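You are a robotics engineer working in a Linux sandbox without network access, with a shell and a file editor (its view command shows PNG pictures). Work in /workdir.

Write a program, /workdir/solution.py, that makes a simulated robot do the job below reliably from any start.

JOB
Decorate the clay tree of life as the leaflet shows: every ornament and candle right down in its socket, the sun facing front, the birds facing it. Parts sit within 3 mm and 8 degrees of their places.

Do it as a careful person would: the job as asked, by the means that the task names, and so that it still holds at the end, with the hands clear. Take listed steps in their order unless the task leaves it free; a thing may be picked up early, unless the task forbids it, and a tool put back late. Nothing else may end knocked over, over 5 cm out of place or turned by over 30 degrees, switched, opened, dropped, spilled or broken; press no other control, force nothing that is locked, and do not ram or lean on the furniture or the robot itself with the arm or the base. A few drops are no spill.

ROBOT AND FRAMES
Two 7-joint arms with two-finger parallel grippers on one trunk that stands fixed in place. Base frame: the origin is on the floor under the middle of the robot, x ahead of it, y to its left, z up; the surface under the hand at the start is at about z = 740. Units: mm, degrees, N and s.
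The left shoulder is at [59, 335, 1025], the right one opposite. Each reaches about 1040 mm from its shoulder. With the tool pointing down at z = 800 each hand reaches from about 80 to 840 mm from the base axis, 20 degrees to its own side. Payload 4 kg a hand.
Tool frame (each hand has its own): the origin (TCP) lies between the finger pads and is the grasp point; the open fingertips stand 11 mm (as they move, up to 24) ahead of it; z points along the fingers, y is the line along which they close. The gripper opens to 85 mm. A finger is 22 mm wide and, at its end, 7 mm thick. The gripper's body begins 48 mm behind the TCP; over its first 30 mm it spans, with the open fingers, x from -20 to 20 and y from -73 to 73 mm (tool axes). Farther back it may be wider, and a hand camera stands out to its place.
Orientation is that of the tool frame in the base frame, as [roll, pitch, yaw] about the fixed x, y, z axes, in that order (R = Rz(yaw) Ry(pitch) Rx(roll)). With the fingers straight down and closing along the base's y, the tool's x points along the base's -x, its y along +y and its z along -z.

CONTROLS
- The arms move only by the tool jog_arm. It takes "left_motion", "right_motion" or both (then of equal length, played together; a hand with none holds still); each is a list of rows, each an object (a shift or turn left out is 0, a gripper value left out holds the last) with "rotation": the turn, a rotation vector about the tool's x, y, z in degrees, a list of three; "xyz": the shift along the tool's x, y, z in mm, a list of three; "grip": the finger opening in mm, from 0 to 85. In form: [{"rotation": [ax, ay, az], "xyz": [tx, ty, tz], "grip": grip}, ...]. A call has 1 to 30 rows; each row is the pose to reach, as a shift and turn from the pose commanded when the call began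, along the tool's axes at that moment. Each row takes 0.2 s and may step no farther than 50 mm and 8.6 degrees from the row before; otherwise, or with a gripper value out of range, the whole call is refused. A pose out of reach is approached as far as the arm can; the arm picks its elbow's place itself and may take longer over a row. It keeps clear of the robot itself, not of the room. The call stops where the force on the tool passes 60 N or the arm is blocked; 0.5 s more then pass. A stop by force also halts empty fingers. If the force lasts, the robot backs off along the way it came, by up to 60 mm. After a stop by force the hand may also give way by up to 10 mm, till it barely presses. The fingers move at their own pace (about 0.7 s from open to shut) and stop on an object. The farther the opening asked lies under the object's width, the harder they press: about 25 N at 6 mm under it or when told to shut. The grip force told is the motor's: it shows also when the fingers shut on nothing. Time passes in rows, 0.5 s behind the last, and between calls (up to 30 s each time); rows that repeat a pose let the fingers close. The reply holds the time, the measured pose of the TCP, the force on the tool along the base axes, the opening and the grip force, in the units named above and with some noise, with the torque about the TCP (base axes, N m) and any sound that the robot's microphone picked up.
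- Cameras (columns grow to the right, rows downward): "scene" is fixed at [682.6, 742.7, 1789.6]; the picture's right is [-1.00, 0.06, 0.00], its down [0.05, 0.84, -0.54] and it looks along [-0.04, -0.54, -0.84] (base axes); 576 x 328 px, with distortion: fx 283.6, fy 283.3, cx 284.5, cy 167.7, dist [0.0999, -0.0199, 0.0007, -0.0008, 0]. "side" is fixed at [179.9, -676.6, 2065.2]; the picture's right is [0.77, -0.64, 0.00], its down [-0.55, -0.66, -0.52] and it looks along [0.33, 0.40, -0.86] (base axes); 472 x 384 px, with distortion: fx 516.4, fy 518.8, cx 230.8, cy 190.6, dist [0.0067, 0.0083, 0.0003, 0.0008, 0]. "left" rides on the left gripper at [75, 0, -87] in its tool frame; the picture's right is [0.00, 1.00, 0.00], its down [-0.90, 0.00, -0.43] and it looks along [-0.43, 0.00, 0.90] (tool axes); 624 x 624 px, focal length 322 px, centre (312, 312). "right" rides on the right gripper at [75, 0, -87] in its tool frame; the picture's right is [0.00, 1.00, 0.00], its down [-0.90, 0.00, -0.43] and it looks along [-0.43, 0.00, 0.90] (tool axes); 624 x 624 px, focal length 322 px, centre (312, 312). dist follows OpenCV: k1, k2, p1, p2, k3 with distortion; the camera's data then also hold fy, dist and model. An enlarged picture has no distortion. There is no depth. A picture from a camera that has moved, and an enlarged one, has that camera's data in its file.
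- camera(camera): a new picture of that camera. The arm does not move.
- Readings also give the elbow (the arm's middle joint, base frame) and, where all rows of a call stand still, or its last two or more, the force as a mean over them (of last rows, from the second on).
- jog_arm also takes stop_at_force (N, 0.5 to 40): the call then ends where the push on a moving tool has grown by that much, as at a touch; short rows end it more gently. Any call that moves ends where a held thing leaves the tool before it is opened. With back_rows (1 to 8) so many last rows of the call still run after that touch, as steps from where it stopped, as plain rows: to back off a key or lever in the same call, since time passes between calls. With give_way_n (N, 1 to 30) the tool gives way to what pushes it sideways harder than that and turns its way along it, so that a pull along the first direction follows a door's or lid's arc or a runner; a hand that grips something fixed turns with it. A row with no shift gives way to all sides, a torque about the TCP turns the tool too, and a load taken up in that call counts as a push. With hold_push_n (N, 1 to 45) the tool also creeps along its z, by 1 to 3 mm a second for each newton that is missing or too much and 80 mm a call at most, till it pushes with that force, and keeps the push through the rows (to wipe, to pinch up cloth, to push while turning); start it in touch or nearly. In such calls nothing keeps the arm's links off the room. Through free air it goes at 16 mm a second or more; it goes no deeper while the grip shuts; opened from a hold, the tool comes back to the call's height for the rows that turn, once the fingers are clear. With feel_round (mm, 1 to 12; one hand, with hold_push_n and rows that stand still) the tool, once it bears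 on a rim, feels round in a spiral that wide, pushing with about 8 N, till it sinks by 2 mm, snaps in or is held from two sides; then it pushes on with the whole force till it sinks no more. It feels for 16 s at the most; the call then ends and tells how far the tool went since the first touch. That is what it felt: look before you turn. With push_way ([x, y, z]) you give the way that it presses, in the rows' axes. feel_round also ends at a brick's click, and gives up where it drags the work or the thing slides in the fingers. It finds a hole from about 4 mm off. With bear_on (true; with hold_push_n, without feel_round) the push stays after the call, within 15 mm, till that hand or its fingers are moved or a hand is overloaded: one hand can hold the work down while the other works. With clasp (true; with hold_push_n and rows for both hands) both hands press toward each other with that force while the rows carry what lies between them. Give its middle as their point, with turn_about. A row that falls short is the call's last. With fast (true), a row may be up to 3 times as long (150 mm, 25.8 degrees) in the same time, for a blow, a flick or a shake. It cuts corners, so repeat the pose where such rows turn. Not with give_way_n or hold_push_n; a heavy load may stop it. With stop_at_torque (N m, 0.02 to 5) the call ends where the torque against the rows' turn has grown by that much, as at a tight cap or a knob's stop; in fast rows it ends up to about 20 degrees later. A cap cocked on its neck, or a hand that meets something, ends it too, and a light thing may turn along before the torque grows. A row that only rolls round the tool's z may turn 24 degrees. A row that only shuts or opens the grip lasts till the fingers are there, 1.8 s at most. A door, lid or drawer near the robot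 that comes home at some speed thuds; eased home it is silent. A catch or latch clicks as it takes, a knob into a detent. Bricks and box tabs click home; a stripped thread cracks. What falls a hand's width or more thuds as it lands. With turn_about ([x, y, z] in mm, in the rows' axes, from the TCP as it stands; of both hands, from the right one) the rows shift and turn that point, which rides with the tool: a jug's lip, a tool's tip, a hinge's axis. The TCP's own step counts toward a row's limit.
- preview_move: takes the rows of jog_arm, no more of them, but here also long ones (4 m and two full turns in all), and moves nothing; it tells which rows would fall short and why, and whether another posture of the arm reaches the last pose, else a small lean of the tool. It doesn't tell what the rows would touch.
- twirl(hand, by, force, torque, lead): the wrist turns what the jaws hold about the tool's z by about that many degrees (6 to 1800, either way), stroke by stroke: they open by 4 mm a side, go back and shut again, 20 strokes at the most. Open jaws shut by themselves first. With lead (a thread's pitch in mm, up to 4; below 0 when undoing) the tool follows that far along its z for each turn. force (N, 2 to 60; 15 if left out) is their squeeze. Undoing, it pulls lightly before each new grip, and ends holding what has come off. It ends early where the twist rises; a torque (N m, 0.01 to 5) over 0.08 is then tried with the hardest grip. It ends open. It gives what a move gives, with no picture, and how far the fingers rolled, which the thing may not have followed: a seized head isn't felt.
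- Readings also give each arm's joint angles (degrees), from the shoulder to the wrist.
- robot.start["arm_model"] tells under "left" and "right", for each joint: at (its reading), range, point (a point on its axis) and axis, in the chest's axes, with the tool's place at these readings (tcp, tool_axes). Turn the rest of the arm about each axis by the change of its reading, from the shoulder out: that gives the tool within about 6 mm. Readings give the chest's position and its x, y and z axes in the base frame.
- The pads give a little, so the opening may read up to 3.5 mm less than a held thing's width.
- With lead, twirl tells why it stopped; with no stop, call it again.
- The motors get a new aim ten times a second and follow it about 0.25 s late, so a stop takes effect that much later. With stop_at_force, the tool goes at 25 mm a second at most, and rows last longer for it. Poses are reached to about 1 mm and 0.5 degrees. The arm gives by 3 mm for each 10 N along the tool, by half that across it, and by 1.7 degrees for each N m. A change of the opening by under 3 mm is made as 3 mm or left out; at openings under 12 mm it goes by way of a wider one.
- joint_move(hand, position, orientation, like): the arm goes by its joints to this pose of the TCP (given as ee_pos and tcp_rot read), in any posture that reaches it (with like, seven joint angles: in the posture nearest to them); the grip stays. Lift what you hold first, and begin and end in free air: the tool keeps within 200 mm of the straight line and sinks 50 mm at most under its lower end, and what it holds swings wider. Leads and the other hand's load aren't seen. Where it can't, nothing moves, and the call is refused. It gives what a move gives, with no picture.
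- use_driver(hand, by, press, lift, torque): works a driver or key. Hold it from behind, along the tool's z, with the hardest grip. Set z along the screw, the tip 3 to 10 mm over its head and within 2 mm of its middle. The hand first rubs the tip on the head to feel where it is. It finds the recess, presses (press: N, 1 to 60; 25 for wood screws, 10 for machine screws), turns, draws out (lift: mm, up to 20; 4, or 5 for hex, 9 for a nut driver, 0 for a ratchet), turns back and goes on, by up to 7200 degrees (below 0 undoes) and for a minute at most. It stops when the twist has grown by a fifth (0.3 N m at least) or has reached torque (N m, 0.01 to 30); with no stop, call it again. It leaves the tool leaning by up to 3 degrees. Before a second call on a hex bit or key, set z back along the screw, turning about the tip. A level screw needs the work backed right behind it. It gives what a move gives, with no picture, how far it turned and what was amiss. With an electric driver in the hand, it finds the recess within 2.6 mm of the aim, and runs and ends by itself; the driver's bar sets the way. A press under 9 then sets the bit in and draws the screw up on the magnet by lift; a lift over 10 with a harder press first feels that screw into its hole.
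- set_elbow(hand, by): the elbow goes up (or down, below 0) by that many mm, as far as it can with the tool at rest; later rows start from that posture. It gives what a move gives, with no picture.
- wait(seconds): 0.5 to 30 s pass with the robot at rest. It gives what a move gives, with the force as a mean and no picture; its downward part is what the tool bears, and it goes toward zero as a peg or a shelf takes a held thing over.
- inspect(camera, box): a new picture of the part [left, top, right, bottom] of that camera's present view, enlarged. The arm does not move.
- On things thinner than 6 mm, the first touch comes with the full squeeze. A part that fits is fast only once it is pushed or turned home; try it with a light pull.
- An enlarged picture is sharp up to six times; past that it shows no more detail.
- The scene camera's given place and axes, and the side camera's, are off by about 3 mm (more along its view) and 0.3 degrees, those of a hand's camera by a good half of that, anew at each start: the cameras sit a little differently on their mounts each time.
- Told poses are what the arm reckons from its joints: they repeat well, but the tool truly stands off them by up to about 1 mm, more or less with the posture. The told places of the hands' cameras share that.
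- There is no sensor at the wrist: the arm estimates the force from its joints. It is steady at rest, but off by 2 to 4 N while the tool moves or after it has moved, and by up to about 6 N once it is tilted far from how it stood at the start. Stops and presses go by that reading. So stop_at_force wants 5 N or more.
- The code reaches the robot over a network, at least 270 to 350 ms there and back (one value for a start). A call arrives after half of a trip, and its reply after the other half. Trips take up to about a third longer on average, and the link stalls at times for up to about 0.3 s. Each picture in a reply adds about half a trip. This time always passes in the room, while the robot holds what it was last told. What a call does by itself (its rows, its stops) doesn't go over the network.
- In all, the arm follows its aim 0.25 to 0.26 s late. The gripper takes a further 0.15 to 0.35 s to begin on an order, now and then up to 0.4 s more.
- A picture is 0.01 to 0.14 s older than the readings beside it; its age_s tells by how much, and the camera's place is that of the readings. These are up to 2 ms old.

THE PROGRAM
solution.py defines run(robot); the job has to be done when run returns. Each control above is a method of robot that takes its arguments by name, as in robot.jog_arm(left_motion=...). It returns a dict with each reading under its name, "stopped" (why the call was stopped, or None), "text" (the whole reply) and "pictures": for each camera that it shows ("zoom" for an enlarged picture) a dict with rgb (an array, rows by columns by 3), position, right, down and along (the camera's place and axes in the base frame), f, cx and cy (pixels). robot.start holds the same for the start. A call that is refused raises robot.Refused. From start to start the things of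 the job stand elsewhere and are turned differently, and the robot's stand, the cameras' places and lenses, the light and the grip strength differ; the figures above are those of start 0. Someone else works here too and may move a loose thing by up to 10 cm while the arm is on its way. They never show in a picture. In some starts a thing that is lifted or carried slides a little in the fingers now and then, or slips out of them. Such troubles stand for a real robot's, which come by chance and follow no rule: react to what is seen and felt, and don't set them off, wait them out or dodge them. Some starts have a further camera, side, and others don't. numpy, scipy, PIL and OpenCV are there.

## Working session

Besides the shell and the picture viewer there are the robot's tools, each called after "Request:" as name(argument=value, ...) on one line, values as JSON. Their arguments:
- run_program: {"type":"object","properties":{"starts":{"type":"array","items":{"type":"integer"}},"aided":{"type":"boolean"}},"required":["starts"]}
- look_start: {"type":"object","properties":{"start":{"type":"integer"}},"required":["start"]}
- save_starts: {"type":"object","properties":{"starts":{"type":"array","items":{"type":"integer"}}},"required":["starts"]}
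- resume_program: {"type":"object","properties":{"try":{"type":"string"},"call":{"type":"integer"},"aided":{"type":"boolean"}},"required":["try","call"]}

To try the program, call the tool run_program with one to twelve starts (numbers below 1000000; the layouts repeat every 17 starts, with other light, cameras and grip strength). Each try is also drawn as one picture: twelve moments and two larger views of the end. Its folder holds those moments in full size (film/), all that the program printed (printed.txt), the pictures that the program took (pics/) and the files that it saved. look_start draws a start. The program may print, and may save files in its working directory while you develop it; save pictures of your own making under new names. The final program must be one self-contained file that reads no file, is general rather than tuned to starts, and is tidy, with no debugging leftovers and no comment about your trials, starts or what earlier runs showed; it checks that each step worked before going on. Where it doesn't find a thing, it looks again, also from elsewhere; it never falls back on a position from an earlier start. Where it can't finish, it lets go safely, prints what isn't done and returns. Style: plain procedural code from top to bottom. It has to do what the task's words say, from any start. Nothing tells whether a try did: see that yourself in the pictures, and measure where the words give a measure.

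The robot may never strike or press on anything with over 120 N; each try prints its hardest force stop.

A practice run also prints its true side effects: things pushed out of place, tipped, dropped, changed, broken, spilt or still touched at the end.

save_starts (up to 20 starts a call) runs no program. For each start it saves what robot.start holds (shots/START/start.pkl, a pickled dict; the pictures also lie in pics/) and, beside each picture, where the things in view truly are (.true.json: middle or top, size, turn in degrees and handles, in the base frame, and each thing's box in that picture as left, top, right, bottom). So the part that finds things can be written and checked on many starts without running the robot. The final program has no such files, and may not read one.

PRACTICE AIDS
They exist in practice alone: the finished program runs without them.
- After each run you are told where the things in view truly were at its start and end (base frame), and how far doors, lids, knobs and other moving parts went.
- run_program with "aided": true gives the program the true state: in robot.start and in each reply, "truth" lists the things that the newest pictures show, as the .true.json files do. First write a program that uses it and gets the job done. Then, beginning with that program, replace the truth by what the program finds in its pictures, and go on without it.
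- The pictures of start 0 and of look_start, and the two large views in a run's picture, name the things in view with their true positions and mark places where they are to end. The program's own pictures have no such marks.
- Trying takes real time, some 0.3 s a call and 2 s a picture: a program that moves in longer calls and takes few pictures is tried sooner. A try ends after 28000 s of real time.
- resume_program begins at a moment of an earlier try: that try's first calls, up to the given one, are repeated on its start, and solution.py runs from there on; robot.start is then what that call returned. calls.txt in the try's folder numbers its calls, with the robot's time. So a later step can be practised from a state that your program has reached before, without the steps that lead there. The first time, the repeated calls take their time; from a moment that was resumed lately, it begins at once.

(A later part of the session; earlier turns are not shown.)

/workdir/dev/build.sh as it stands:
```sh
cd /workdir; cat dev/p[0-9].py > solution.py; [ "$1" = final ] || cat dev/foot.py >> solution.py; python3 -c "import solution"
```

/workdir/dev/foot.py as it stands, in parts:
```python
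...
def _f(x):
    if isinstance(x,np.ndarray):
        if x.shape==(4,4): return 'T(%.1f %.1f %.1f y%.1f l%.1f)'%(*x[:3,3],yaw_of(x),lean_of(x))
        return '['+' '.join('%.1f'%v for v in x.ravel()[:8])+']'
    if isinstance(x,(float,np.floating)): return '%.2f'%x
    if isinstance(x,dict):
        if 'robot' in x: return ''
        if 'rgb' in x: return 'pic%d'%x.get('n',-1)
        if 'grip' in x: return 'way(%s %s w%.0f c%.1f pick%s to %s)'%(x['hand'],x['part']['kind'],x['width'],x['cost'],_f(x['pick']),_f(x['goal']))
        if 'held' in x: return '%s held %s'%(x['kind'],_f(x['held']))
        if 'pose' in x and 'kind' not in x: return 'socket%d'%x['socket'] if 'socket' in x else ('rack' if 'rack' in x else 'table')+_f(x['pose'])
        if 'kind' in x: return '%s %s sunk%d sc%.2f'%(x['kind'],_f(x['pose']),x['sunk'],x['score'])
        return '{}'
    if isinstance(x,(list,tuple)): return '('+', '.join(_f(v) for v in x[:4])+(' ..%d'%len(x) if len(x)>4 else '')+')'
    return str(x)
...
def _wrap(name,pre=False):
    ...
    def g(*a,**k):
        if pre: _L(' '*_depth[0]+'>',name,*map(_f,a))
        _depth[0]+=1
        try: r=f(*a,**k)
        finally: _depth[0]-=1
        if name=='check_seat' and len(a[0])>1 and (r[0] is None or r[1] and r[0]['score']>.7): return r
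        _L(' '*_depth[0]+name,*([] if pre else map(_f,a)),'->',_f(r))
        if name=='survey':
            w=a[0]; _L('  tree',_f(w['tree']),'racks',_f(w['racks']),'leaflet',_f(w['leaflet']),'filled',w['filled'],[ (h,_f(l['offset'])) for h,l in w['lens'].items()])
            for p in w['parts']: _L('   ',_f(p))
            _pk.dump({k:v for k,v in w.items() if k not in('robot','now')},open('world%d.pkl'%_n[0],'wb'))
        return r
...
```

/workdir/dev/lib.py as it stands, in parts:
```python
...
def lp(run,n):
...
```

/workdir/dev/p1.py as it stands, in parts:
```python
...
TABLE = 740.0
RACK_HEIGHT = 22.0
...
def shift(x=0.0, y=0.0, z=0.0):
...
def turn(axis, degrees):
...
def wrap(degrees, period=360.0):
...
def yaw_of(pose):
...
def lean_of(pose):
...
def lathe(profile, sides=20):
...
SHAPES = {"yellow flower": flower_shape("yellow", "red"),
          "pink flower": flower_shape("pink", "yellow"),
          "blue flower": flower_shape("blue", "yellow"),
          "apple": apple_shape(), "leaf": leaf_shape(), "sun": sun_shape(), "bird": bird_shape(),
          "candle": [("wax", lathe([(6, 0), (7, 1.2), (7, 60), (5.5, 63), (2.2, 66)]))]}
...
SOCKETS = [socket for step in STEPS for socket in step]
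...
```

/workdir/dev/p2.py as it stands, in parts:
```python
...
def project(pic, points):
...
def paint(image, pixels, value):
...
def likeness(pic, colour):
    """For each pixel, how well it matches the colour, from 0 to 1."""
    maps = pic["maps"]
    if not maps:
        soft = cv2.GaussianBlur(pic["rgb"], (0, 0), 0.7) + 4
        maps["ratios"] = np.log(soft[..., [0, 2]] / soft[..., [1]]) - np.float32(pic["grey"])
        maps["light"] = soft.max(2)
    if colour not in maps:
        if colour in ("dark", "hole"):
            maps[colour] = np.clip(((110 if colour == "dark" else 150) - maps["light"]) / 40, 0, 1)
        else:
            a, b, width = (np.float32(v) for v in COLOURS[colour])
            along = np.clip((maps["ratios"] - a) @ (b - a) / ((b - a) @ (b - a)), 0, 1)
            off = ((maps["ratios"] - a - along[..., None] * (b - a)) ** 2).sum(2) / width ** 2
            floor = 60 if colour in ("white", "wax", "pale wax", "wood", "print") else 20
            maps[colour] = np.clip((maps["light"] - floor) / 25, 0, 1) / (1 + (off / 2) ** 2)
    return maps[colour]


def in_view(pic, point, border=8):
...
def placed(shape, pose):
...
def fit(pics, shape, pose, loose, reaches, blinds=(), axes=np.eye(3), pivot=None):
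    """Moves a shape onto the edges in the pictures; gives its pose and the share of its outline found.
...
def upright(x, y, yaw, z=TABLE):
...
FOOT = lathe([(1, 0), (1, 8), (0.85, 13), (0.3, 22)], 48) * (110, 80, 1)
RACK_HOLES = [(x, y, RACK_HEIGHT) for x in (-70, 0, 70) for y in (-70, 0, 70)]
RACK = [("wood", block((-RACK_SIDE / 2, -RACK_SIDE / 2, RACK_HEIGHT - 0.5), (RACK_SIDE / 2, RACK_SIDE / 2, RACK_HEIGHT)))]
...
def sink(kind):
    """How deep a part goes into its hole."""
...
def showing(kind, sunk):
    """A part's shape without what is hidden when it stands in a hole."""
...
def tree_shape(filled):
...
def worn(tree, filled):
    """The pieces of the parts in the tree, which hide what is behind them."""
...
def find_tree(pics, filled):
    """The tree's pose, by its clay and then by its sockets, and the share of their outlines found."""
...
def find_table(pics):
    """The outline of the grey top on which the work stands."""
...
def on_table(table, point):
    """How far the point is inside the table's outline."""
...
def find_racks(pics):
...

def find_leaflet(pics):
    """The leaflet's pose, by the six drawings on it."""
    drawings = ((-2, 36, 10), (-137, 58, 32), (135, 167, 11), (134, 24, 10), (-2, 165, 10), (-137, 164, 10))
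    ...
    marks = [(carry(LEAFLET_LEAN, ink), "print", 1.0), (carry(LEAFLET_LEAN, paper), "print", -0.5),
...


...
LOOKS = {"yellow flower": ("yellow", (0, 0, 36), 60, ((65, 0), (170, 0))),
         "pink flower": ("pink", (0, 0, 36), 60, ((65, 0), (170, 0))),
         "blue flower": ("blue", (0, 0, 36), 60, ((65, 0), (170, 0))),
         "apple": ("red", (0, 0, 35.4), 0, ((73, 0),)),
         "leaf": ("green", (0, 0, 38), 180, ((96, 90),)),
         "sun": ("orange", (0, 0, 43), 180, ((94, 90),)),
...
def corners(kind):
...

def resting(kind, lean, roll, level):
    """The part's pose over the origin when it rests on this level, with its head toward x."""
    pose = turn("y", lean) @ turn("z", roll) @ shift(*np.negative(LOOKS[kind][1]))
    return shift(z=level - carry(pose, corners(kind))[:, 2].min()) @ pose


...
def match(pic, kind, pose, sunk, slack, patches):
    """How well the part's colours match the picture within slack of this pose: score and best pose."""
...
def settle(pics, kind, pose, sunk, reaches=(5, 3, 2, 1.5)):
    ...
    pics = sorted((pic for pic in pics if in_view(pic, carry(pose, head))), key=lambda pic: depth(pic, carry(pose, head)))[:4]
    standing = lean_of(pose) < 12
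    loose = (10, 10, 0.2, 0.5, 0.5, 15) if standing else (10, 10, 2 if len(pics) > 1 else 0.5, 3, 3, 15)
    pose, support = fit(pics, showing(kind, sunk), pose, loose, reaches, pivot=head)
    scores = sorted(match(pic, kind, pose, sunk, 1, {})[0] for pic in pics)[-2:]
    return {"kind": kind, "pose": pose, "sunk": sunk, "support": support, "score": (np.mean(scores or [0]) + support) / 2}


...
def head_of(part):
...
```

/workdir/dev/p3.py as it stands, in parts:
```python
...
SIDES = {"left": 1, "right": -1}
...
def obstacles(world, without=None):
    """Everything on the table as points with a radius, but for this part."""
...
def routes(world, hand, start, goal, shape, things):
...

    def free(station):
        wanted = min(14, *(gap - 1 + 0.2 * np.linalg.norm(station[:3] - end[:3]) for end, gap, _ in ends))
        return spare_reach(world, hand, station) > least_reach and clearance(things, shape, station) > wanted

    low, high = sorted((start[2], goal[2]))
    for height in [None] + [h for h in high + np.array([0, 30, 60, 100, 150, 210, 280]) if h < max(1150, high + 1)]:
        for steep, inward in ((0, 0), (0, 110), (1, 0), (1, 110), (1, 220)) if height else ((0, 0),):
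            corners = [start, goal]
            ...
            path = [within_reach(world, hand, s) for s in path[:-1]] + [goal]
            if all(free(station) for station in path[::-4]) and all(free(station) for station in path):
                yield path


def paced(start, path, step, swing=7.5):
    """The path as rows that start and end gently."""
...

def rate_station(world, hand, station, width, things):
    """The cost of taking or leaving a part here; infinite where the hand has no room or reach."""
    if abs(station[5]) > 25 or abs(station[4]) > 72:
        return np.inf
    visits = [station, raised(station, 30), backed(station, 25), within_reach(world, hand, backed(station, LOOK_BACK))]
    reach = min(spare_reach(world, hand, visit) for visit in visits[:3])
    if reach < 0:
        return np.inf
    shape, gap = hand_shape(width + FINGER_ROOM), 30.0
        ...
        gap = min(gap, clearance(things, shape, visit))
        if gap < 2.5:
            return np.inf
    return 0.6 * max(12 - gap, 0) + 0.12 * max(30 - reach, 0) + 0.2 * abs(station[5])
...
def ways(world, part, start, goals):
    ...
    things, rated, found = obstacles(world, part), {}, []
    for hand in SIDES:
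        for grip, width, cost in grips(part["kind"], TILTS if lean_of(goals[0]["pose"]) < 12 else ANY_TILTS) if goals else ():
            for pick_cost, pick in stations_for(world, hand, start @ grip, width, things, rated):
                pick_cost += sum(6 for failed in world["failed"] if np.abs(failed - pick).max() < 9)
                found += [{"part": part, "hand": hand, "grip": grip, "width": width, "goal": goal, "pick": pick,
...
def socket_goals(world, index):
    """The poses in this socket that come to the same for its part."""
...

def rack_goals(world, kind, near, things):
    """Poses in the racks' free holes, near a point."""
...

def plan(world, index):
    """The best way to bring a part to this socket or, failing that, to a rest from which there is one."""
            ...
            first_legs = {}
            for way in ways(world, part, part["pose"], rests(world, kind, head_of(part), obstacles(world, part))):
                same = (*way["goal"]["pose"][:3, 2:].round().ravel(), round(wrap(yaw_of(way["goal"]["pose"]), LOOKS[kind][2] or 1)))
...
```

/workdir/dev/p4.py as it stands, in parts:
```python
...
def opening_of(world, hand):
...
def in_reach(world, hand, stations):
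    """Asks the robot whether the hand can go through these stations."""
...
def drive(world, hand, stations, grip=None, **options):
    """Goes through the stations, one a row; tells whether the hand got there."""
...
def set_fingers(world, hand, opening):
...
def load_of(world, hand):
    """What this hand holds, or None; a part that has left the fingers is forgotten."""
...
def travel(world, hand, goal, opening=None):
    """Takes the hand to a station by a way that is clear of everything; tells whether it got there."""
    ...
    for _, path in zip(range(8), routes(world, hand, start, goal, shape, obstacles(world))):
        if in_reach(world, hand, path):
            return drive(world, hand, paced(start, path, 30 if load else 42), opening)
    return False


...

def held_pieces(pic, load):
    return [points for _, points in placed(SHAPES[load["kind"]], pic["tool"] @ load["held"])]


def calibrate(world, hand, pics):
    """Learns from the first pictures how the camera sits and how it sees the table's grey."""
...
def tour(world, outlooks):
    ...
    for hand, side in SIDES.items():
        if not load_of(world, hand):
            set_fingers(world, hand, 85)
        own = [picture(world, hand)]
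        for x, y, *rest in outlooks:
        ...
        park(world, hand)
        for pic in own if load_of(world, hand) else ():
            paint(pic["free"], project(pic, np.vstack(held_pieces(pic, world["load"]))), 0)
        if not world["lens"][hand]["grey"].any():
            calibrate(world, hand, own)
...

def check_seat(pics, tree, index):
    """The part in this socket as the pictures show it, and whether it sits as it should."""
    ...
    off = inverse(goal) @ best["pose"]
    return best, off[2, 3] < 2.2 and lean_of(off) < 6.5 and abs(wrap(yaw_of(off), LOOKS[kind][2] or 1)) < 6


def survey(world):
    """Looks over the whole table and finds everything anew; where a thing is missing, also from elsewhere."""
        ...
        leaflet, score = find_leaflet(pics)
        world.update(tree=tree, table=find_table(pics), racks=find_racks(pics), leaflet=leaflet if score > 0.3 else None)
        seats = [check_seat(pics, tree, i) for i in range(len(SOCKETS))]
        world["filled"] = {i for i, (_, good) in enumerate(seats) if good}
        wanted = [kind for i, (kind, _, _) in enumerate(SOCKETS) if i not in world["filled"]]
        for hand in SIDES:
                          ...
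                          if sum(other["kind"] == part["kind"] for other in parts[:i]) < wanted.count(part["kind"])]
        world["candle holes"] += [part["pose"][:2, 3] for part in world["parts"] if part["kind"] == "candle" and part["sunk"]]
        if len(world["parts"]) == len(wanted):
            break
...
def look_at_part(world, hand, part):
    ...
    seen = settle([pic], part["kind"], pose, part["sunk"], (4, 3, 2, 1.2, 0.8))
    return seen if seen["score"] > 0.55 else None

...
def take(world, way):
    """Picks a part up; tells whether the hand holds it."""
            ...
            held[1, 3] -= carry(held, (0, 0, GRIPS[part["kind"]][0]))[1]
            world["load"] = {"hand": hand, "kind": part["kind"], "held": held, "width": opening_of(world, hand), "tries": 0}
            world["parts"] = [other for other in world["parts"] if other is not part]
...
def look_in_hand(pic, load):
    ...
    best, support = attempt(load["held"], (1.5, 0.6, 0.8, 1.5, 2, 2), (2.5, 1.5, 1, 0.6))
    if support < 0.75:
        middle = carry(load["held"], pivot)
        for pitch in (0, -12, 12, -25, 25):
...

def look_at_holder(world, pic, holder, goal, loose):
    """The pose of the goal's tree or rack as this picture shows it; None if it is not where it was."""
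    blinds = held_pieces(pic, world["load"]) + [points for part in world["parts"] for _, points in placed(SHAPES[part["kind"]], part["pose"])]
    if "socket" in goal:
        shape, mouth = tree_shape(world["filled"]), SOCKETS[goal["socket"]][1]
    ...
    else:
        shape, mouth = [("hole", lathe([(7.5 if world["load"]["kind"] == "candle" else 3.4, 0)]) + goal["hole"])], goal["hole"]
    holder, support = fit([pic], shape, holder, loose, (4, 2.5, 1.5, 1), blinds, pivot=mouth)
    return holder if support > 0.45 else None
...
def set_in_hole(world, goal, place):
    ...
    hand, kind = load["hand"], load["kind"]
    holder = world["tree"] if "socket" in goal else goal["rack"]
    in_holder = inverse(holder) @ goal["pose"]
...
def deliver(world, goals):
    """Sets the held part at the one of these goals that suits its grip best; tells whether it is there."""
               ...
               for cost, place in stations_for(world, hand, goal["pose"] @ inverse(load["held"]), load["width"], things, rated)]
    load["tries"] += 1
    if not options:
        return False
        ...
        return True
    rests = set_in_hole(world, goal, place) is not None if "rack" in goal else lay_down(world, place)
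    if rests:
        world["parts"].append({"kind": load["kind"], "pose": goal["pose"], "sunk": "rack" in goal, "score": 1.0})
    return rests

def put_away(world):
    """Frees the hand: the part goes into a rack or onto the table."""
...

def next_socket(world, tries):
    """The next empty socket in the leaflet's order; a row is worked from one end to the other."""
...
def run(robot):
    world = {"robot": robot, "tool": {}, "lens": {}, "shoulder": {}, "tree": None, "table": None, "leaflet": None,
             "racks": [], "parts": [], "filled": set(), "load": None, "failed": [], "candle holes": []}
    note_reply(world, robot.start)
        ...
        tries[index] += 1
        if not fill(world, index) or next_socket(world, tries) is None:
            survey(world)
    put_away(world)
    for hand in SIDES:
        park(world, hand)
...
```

View /workdir/dev/a.png

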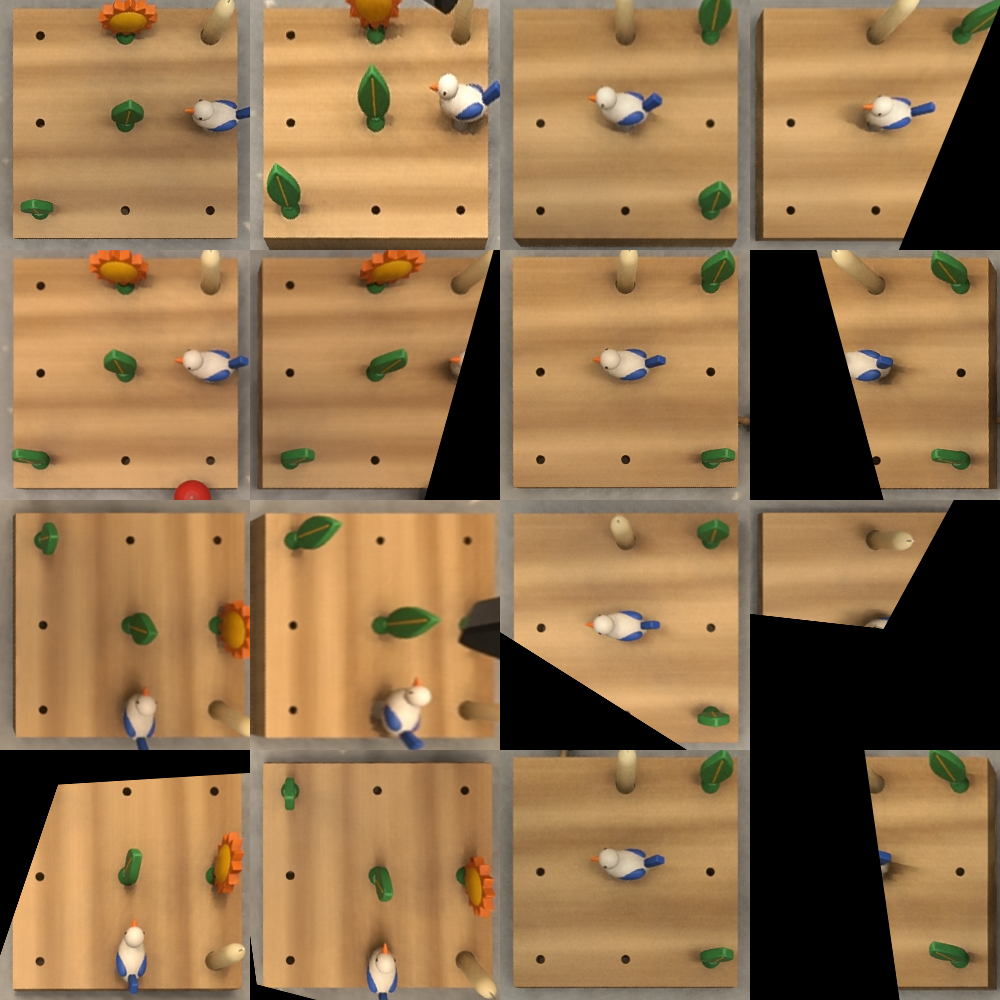

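```bash
cd /workdir && cp -r dev dev_bak1 2>/dev/null; python3 - <<'E'
def sub(s,a,b,n=1):
    assert s.count(a)>=1,a
    return s.replace(a,b)
p='dev/p2.py'; s=open(p).read()
s=sub(s,'''        if colour in ("dark", "hole"):
            maps[colour] = np.clip(((110 if colour == "dark" else 150) - maps["light"]) / 40, 0, 1)
''','''        if colour == "dark":
            maps[colour] = np.clip((110 - maps["light"]) / 40, 0, 1)
        elif colour == "hole":
            maps[colour] = np.clip((0.8 - maps["light"] / cv2.blur(maps["light"], (161, 161))) / 0.3, 0, 1)
''')
s=sub(s,"for x in (-70, 0, 70) for y in (-70, 0, 70)]","for x in (-69, 0, 69) for y in (-69, 0, 69)]")
s=sub(s,'''def find_leaflet(pics):''','''def hole_shape(wide):
    return [("hole", lathe([(7.5 if wide else 3.4, 0)]))]


def find_holes(pics, racks):
    """The racks' empty holes, each as its place and whether it is a candle's wide one."""
    holes = []
    for place in (carry(rack, hole) for rack in racks for hole in RACK_HOLES):
        near = sorted((pic for pic in pics if in_view(pic, place)), key=lambda pic: np.linalg.norm(pic["pose"][:3, 3] - place))[:2]
        for wide in (True, False):
            pose, support = fit(near, hole_shape(wide), shift(*place), (3, 3, 0.01, 0.01, 0.01, 0.01), (4, 3, 2))
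            if support > 0.6:
                holes.append((pose[:3, 3], wide))
                break
    return holes


def find_leaflet(pics):''')
s=sub(s,'''    standing = lean_of(pose) < 12
    loose = (10, 10, 0.2, 0.5, 0.5, 15) if standing else (10, 10, 2 if len(pics) > 1 else 0.5, 3, 3, 15)
    pose, support = fit(pics, showing(kind, sunk), pose, loose, reaches, pivot=head)
''','''    loose = (10, 10, 0.2, 0.5, 0.5, 15) if lean_of(pose) < 12 else (10, 10, 2 if len(pics) > 1 else 0.5, 0.7, 3, 15)
    along = turn("z", np.degrees(np.arctan2(pose[1, 2], pose[0, 2])))[:3, :3]
    pose, support = fit(pics, showing(kind, sunk), pose, loose, reaches, axes=along, pivot=head)
''')
s=sub(s,'''def resting(kind, lean, roll, level):
    """The part's pose over the origin when it rests on this level, with its head toward x."""
    pose = turn("y", lean) @ turn("z", roll) @ shift(*np.negative(LOOKS[kind][1]))
    return shift(z=level - carry(pose, corners(kind))[:, 2].min()) @ pose
''','''def lowered(kind, pose, level):
    """The pose shifted so that the part's head is over the origin and it touches this level."""
    x, y, _ = carry(pose, LOOKS[kind][1])
    return shift(-x, -y, level - carry(pose, corners(kind))[:, 2].min()) @ pose


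def resting(kind, lean, roll, level):
    return lowered(kind, turn("y", lean) @ turn("z", roll), level)
''')
open(p,'w').write(s)

p='dev/p3.py'; s=open(p).read()
s=sub(s,'''    def free(station):
        wanted = min(14, *(gap - 1 + 0.2 * np.linalg.norm(station[:3] - end[:3]) for end, gap, _ in ends))
''','''    def free(station, margin):
        wanted = min(margin, *(gap - 2 + margin / 100 * np.linalg.norm(station[:3] - end[:3]) for end, gap, _ in ends))
''')
s=sub(s,'''    low, high = sorted((start[2], goal[2]))
    for height in [None] + [h for h in high + np.array([0, 30, 60, 100, 150, 210, 280]) if h < max(1150, high + 1)]:
''','''    high = max(start[2], goal[2])
    heights = [None] + [h for h in high + np.array([0, 30, 60, 100, 150, 210, 280]) if h < max(1150, high + 1)]
    for margin, height in ((margin, height) for margin in (14, 5) for height in heights):
''')
s=sub(s,"if all(free(station) for station in path[::-4]) and all(free(station) for station in path):","if all(free(station, margin) for station in path[::-4] + path):")
s=sub(s,'''def rate_station(world, hand, station, width, things):
    """The cost of taking or leaving a part here; infinite where the hand has no room or reach."""
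    if abs(station[5]) > 25 or abs(station[4]) > 72:
''','''def rate_station(world, hand, station, width, things):
    """The cost of taking or leaving a part here; infinite where the hand has no room or reach.

    A plan keeps more to spare than a hand that already holds the part.
    """
    spare = 0 if world["load"] else 2
    if abs(station[5]) > 28 - spare or abs(station[4]) > 74 - spare:
''')
s=sub(s,"    if reach < 0:\n","    if reach < 3 * spare - 6:\n")
s=sub(s,"        if gap < 2.5:\n","        if gap < 0.5 + spare:\n")
a=s.index('def rack_goals'); b=s.index('def plan(')
s=s[:a]+'''def rack_goals(world, part):
    """Poses for the part in the racks' nearest free holes."""
    kind, things = part["kind"], obstacles(world, part)
    holes = [place for place, wide in sorted(world["holes"], key=lambda hole: np.linalg.norm(hole[0] - head_of(part)))
             if wide == (kind == "candle") and np.linalg.norm(things[:, :3] - (place + (0, 0, 24)), axis=1).min() > 20]
    return [{"pose": upright(*place[:2], yaw, place[2] - sink(kind)), "hole": shift(*place)}
            for place in holes[:10] for yaw in range(0, 360, 30)]


def table_goals(world, part):
    """Poses for the part on the open table near it: lying, or tilted as it is now."""
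    kind, things, near = part["kind"], obstacles(world, part), head_of(part)[:2]
    spots = [np.array([x, y]) for x in range(420, 800, 40) for y in range(-600, 601, 40) if on_table(world["table"], (x, y)) > 70]
    spots.sort(key=lambda spot: np.linalg.norm(spot - near) / 8 - min(np.linalg.norm(things[:, :2] - spot, axis=1).min(), 110))
    poses = ([lowered(kind, part["pose"], TABLE)] if world["load"] else
             [resting(kind, lean, roll, TABLE) for lean, roll in LOOKS[kind][3] if lean < 120])
    return [{"pose": upright(*spot, yaw, 0) @ pose} for spot in spots[:9:3] for pose in poses for yaw in range(0, 360, 30)]


'''+s[b:]
s=sub(s,"rests(world, kind, head_of(part), obstacles(world, part))","rests(world, part)")
open(p,'w').write(s)

p='dev/p4.py'; s=open(p).read()
s=sub(s,'''        if in_reach(world, hand, path):
            return drive(world, hand, paced(start, path, 30 if load else 42), opening)
    return False
''','''        # The robot can't preview nearly a full turn in one piece, so a long one is made in two legs.
        leg = path if abs(goal[3] - start[3]) < 240 else [station for station in path if abs(station[3] - start[3]) < 180]
        if in_reach(world, hand, leg):
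            return (drive(world, hand, paced(start, leg, 30 if load else 42), opening)
                    and (leg is path or travel(world, hand, goal, opening)))
    return False
''')
s=sub(s,'''        if not load_of(world, hand):
            set_fingers(world, hand, 85)
''','''        set_fingers(world, hand, 85)
''')
s=sub(s,'''        for pic in own if load_of(world, hand) else ():
            paint(pic["free"], project(pic, np.vstack(held_pieces(pic, world["load"]))), 0)
''','')
s=sub(s,'''def held_pieces(pic, load):
    return [points for _, points in placed(SHAPES[load["kind"]], pic["tool"] @ load["held"])]


''','')
s=sub(s,'''def check_seat(pics, tree, index):''','''def check_seat(pics, tree, index, slack=1.0):''')
s=sub(s,'''    return best, off[2, 3] < 2.2 and lean_of(off) < 6.5 and abs(wrap(yaw_of(off), LOOKS[kind][2] or 1)) < 6
''','''    return best, max(off[2, 3] / 2.5, lean_of(off) / 6.5, abs(wrap(yaw_of(off), LOOKS[kind][2] or 1)) / 6) < slack
''')
s=sub(s,'''        world.update(tree=tree, table=find_table(pics), racks=find_racks(pics), leaflet=leaflet if score > 0.3 else None)
        seats = [check_seat(pics, tree, i) for i in range(len(SOCKETS))]
''','''        world.update(tree=tree, table=find_table(pics), racks=find_racks(pics), leaflet=leaflet if score > 0.3 else None)
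        # A part that has passed a close look is only checked for having been disturbed since.
        seats = [check_seat(pics, tree, i, 1.6 if i in world["filled"] else 1.0) for i in range(len(SOCKETS))]
''')
s=sub(s,'''        for hand in SIDES:
            if load_of(world, hand) and world["load"]["kind"] in wanted:
                wanted.remove(world["load"]["kind"])
''','')
s=sub(s,'''        world["candle holes"] += [part["pose"][:2, 3] for part in world["parts"] if part["kind"] == "candle" and part["sunk"]]
''','''        world["holes"] = find_holes(pics, world["racks"]) + [
            (carry(part["pose"], (0, 0, sink(part["kind"]))), part["kind"] == "candle")
            for part in world["parts"] if part["sunk"] and part["pose"][2, 3] < TABLE + RACK_HEIGHT]
''')
s=sub(s,'''return seen if seen["score"] > 0.55 else None''','''return seen if seen["score"] > 0.55 or seen["support"] > 0.6 else None''')
s=sub(s,''', "width": opening_of(world, hand), "tries": 0}''',''', "width": opening_of(world, hand)}''')
s=sub(s,"    if support < 0.75:\n","    if support < 0.82:\n")
s=sub(s,'''    blinds = held_pieces(pic, world["load"]) + [points for part in world["parts"] for _, points in placed(SHAPES[part["kind"]], part["pose"])]
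''','''    blinds = [points for part in world["parts"] + [in_hand(world)] for _, points in placed(SHAPES[part["kind"]], part["pose"])]
''')
s=sub(s,'''        shape, mouth = [("hole", lathe([(7.5 if world["load"]["kind"] == "candle" else 3.4, 0)]) + goal["hole"])], goal["hole"]
''','''        shape, mouth = hole_shape(world["load"]["kind"] == "candle"), (0, 0, 0)
''')
s=sub(s,'''    """The pose of the goal's tree or rack as this picture shows it;''','''    """The pose of the goal's tree or hole as this picture shows it;''')
s=sub(s,'''def look_at_holder(''','''def in_hand(world):
    """The held part, where it is now."""
    load = world["load"]
    return {"kind": load["kind"], "pose": world["tool"][load["hand"]] @ load["held"]}


def look_at_holder(''')
s=sub(s,'''else goal["rack"]''','''else goal["hole"]''')
s=sub(s,'''    load["tries"] += 1\n''','')
s=sub(s,'''is not None if "rack" in goal else''','''is not None if "hole" in goal else''')
s=sub(s,'''"sunk": "rack" in goal''','''"sunk": "hole" in goal''')
a=s.index('def put_away'); b=s.index('def next_socket')
s=s[:a]+'''def holding(world):
    return any(load_of(world, hand) for hand in SIDES)


def put_away(world):
    """Frees the hand: the part goes into a rack or onto the table. Tells whether the hand is free."""
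    for rests in (rack_goals, rack_goals, table_goals, table_goals):
        if holding(world):
            deliver(world, rests(world, in_hand(world)))
    return not holding(world)


def fill(world, index):
    """Brings a part to this socket, if need be by way of a rest; tells whether it sits there."""
    for _ in range(3):
        way = plan(world, index)
        if way is None:
            return False
        direct = "socket" in way["goal"]
        goals = socket_goals(world, index) if direct else [way["goal"]]
        if not take(world, way) or not (deliver(world, goals) or holding(world) and deliver(world, goals)):
            world["failed"].append(way["pick"])
            return False
        if direct:
            return True
    return False


'''+s[b:]
s=sub(s,'''"racks": [], "parts": [], "filled": set(), "load": None, "failed": [], "candle holes": []}''','''"racks": [], "holes": [], "parts": [], "filled": set(), "load": None, "failed": []}''')
s=sub(s,'''        if not fill(world, index) or next_socket(world, tries) is None:
            survey(world)
    put_away(world)
''','''        done = fill(world, index)
        if not put_away(world):
            break
        if not done or next_socket(world, tries) is None:
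            survey(world)
''')
open(p,'w').write(s)
p='dev/foot.py'; s=open(p).read()
s=s.replace("('rack' if 'rack' in x else 'table')","('rack' if 'hole' in x else 'table')").replace("'filled',w['filled'],","'holes',len(w['holes']),'filled',w['filled'],")
open(p,'w').write(s)
E
sh dev/build.sh; cat > dev/t8.py <<'E'
from lib import *
import lib
for run in ('013_start0','013_start3','013_start5','013_start7'):
  pics=[lp(run,n) for n in range(8)]; w=pics[0]['world']
  H=find_holes(pics,w['racks']); print(run,len(H),[int(x) for _,x in H], find_tree(pics,set())[1])
  n=max(int(f[-7:-4]) for f in glob.glob(f'runs/{run}/p*.pkl'))
  pics=[lp(run,k) for k in range(n-7,n+1)]
  if run!='013_start5': H=find_holes(pics,w['racks']); print(run,len(H),[int(x) for _,x in H])
for run,ns in (('013_start5',(86,87,96,97,107,117,126,135)),('013_start0',(70,71,88,89,99))):
  for n in ns:
    p=lp(run,n); w=p['world']; pts=[carry(r,h) for r in w['racks'] for h in RACK_HOLES]; tip=carry(p['tool']@w['load']['held'],(0,0,0)); pl=min(pts,key=lambda q:np.linalg.norm(q-tip))
    w['tool'][p['hand']]=p['tool']
    T,sup=fit([p],hole_shape(False),shift(*pl),(2,2,.2,.15,.15,.5),(4,2.5,1.5,1),[pp for _,pp in placed(SHAPES['bird'],p['tool']@w['load']['held'])],pivot=(0,0,0))
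    print(n,T[:3,3],round(sup,2),end=' | ')
print()
# socket support old vs new
import re
for run in ('013_start0','013_start3','013_start7'):
  L=open(f'runs/{run}/log.txt').read().split('\n'); old=[];new=[]
  for i,l in enumerate(L):
    m=re.match(r'\s*look_at_holder  pic(\d+) .* socket(\d+) \(2,',l)
    if m:
      p=lp(run,int(m[1])); w=p['world']; old.append(float(L[i-1].split()[-1]))
      bl=worn(w['tree'],w['filled'])+[pp for _,pp in placed(SHAPES[w['load']['kind']],p['tool']@w['load']['held'])]
      new.append(round(fit([p],tree_shape(w['filled']),w['tree'],(2,2,1,.15,.15,.5),(4,2.5,1.5,1),bl,pivot=SOCKETS[int(m[2])][1])[1],2))
  print(np.array(old)); print(np.array(new))
E
python3 dev/t8.py
```

```text
013_start0 17 [0, 0, 1, 1, 1, 0, 1, 0, 0, 0, 0, 1, 1, 0, 1, 0, 1] 0.9689054726368159
013_start0 17 [0, 0, 0, 0, 0, 0, 1, 0, 0, 0, 0, 1, 0, 0, 0, 0, 0]
013_start3 16 [0, 0, 1, 1, 1, 0, 0, 0, 0, 0, 0, 1, 0, 1, 0, 1] 0.9675030851501439
013_start3 17 [0, 0, 0, 0, 0, 0, 1, 0, 0, 0, 0, 1, 0, 0, 0, 0, 0]
013_start5 14 [1, 0, 0, 0, 1, 0, 1, 0, 0, 0, 0, 1, 0, 1] 0.8739042481456507
013_start7 15 [1, 0, 0, 0, 1, 0, 1, 0, 0, 0, 1, 0, 1, 0, 1] 0.9113049800072701
013_start7 17 [0, 0, 0, 0, 0, 0, 0, 0, 1, 0, 0, 1, 0, 0, 0, 0, 0]
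86 [ 588.66 -125.11  761.93] 1.0 | 87 [ 588.27 -125.05  761.99] 1.0 | 96 [ 588.58 -125.19  761.93] 1.0 | 97 [ 588.54 -125.09  761.98] 1.0 | 107 [ 588.49 -125.19  761.97] 1.0 | 117 [524.94 -95.63 761.97] 1.0 | 126 [525.23 -95.52 761.93] 1.0 | 135 [525.31 -95.54 761.93] 1.0 | 70 [ 711.29 -135.58  762.03] 1.0 | 71 [ 711.07 -135.45  762.08] 1.0 | 88 [ 777.19 -158.19  762.04] 1.0 | 89 [ 776.69 -158.17  762.09] 1.0 | 99 [ 777.2  -158.37  762.07] 1.0 | 
[0.94 0.95 0.9  0.97 0.92 1.   0.92 0.96 0.91 0.92 0.91 0.95 0.92 0.9  0.83 0.79 0.93]
[0.94 0.95 0.9  0.97 0.91 1.   0.92 0.96 0.91 0.92 0.9  0.95 0.89 0.89 0.83 0.79 0.93]
[1.   0.93 0.95 0.95 0.97 0.97 0.9  0.92 0.92 0.95 0.97 0.85 0.94 0.87 0.87 0.89 0.91]
[1.   0.93 0.95 0.95 0.96 0.97 0.87 0.91 0.92 0.95 0.97 0.83 0.94 0.87 0.87 0.89 0.91]
[0.92 0.95 0.95 0.94 0.95 0.96 0.85 0.94 0.93 0.92 0.87 0.86 0.94 0.84 0.78 0.87 0.87]
[0.9  0.91 0.95 0.93 0.93 0.96 0.82 0.94 0.91 0.89 0.87 0.86 0.94 0.84 0.78 0.87 0.87]
```

```bash
cd /workdir && python3 - <<'E'
def sub(s,a,b,n=1):
    assert s.count(a)>=1,a
    return s.replace(a,b)
p='dev/p2.py'; s=open(p).read()
a=s.index('def find_holes'); b=s.index('def find_leaflet')
s=s[:a]+'''def find_holes(pics, racks, parts):
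    """The racks' holes, empty or not, each as its place and whether it is a candle's wide one."""
    holes = [(carry(part["pose"], (0, 0, sink(part["kind"]))), part["kind"] == "candle")
             for part in parts if part["sunk"] and part["pose"][2, 3] < TABLE + RACK_HEIGHT]
    for place in (carry(rack, hole) for rack in racks for hole in RACK_HOLES):
        near = sorted((pic for pic in pics if in_view(pic, place)), key=lambda pic: np.linalg.norm(pic["pose"][:3, 3] - place))[:2]
        for wide in (True, False):
            if all(np.linalg.norm(place - other) > 20 for other, _ in holes):
                pose, support = fit(near, hole_shape(wide), shift(*place), (3, 3, 0.01, 0.01, 0.01, 0.01), (4, 3, 2))
                holes += [(pose[:3, 3], wide)] if support > 0.6 else []
    return holes


'''+s[b:]
open(p,'w').write(s)
p='dev/p4.py'; s=open(p).read()
a=s.index('        world["holes"] = find_holes'); b=s.index('        if len(world["parts"]) == len(wanted)')
s=s[:a]+'''        world["holes"] = find_holes(pics, world["racks"], world["parts"])
'''+s[b:]
open(p,'w').write(s)
E
sh dev/build.sh; cat > dev/lg.sh <<'E'
# terse log: only the unusual events
for d in /workdir/runs/$1*; do echo "== $(basename $d)"; grep -E '> take|> survey|!!|False|None|Trace|Error|File|stop|sound|short|cpu' $d/log.txt | grep -v "survey -> None\|fill -> False\|set_in_hole -> None" | sed -E 's/ +/ /g; s/pick\[.*\] to/to/; s/\(pic[^)]*\)//; s/T\([^)]*\) ([0-9]+) ->/\1/; s/F \[[^]]*\]//; s/stopped in row/stop/; s/\((left|right) hand\)//' | cut -c1-${2:-125} | awk '/> take/{t=$0; if ($0 ~ /rack|table/) {print; t=""}; next} /> survey/{if(s++)printf "[survey]\n"; next} {if(t!=""&&$0!~/cpu/){print t; t=""} print}'; done
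E
grep -A12 "> take  way(right leaf w24 c14.3" runs/013_start0/log.txt | cut -c1-160 | head -3; awk '/> take  way\(right leaf w24 c14.3/{f=1} f&&n++<34' runs/013_start0/log.txt | cut -c1-170 | tail -27
```

```text
 > take  way(right leaf w24 c14.3 pick[839.0 -178.1 799.1 -22.0 21.9 0.1] to socket10)
  travel  left [410.0 470.0 1070.0 33.0 10.0 0.0] -> True
  travel  right [814.8 -168.4 864.0 -22.0 21.9 0.1] 38.00 -> True
 > set_in_hole  socket10 [518.9 205.5 876.9 46.6 21.7 -0.2]
  travel  right [518.9 205.5 937.9 46.6 21.7 -0.2] -> True
     fit attempt d [-0.4 -0.4 -0.3] rot [-1.2 1.1 -0.1] sup 0.95
  look_in_hand pic53 leaf held T(15.0 0.2 51.2 y90.1 l156.7) -> True
     fit look_at_holder d [0.9 -0.6 -0.4] rot [0.1 -0.1 -0.2] sup 0.95
  look_at_holder  pic53 T(650.3 102.8 740.0 y-43.4 l0.0) socket10 (2, 2, 1, 0.15 ..6) -> T(651.2 102.2 739.6 y-43.6 l0.1)
     fit attempt d [-0.2 -0.2 0.9] rot [1.2 -1.1 0.3] sup 0.97
  look_in_hand pic54 leaf held T(14.9 0.2 50.2 y89.8 l158.4) -> True
     fit look_at_holder d [-0.1 0.1 0.0] rot [0.0 0.0 0.0] sup 0.99
  look_at_holder  pic54 T(651.2 102.2 739.6 y-43.6 l0.1) socket10 (0.60, 0.60, 0.20, 0.05 ..6) -> T(651.1 102.2 739.6 y-43.6 l0.1)
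     #267 t562 jog 14 [520.8 206.7 891.7] F [-2.0 0.0 -0.2] w 24.0 gf 21.1 stopped in row 14 (right hand): the force on the tool changed by as much as was asked; the comm
  lower_into_hole  right leaf -> False
     fit attempt d [-0.3 -0.4 0.3] rot [0.0 -0.0 -0.3] sup 0.94
  look_in_hand pic55 leaf held T(15.3 0.1 49.8 y90.1 l158.4) -> True
     fit look_at_holder d [-0.1 -0.2 -0.0] rot [0.0 -0.0 0.0] sup 0.94
  look_at_holder  pic55 T(651.1 102.2 739.6 y-43.6 l0.1) socket10 (0.60, 0.60, 0.20, 0.05 ..6) -> T(651.0 102.1 739.6 y-43.6 l0.1)
     #271 t570 jog 14 [520.3 206.5 886.6] F [-1.1 0.1 0.4] w 24.0 gf 21.3 
     #272 t572 jog 7 [520.2 206.7 877.2] F [-1.5 0.1 1.0] w 24.0 gf 20.7 
  lower_into_hole  right leaf -> True
    #273 t574 jog 1 [520.4 206.7 877.6] F [-1.5 0.1 1.2] w 38.0 gf 0.1 
 set_in_hole -> T(651.0 102.1 739.6 y-43.6 l0.1)
 check_seat (pic56) T(651.0 102.1 739.6 y-43.6 l0.1) 10 -> (leaf T(523.2 208.7 825.2 y-43.1 l0.4) sunk1 sc0.91, True)
fill -> True
> fill  15
 > take  way(left candle w14 c0.1 pick[728.8 471.7 807.0 320.7 21.8 -0.0] to socket15)
  travel  right [410.0 -470.0 1070.0 -33.0 10.0 0.0] -> True
  travel  left [708.7 488.2 872.0 320.7 21.8 -0.0] 28.00 -> True
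```

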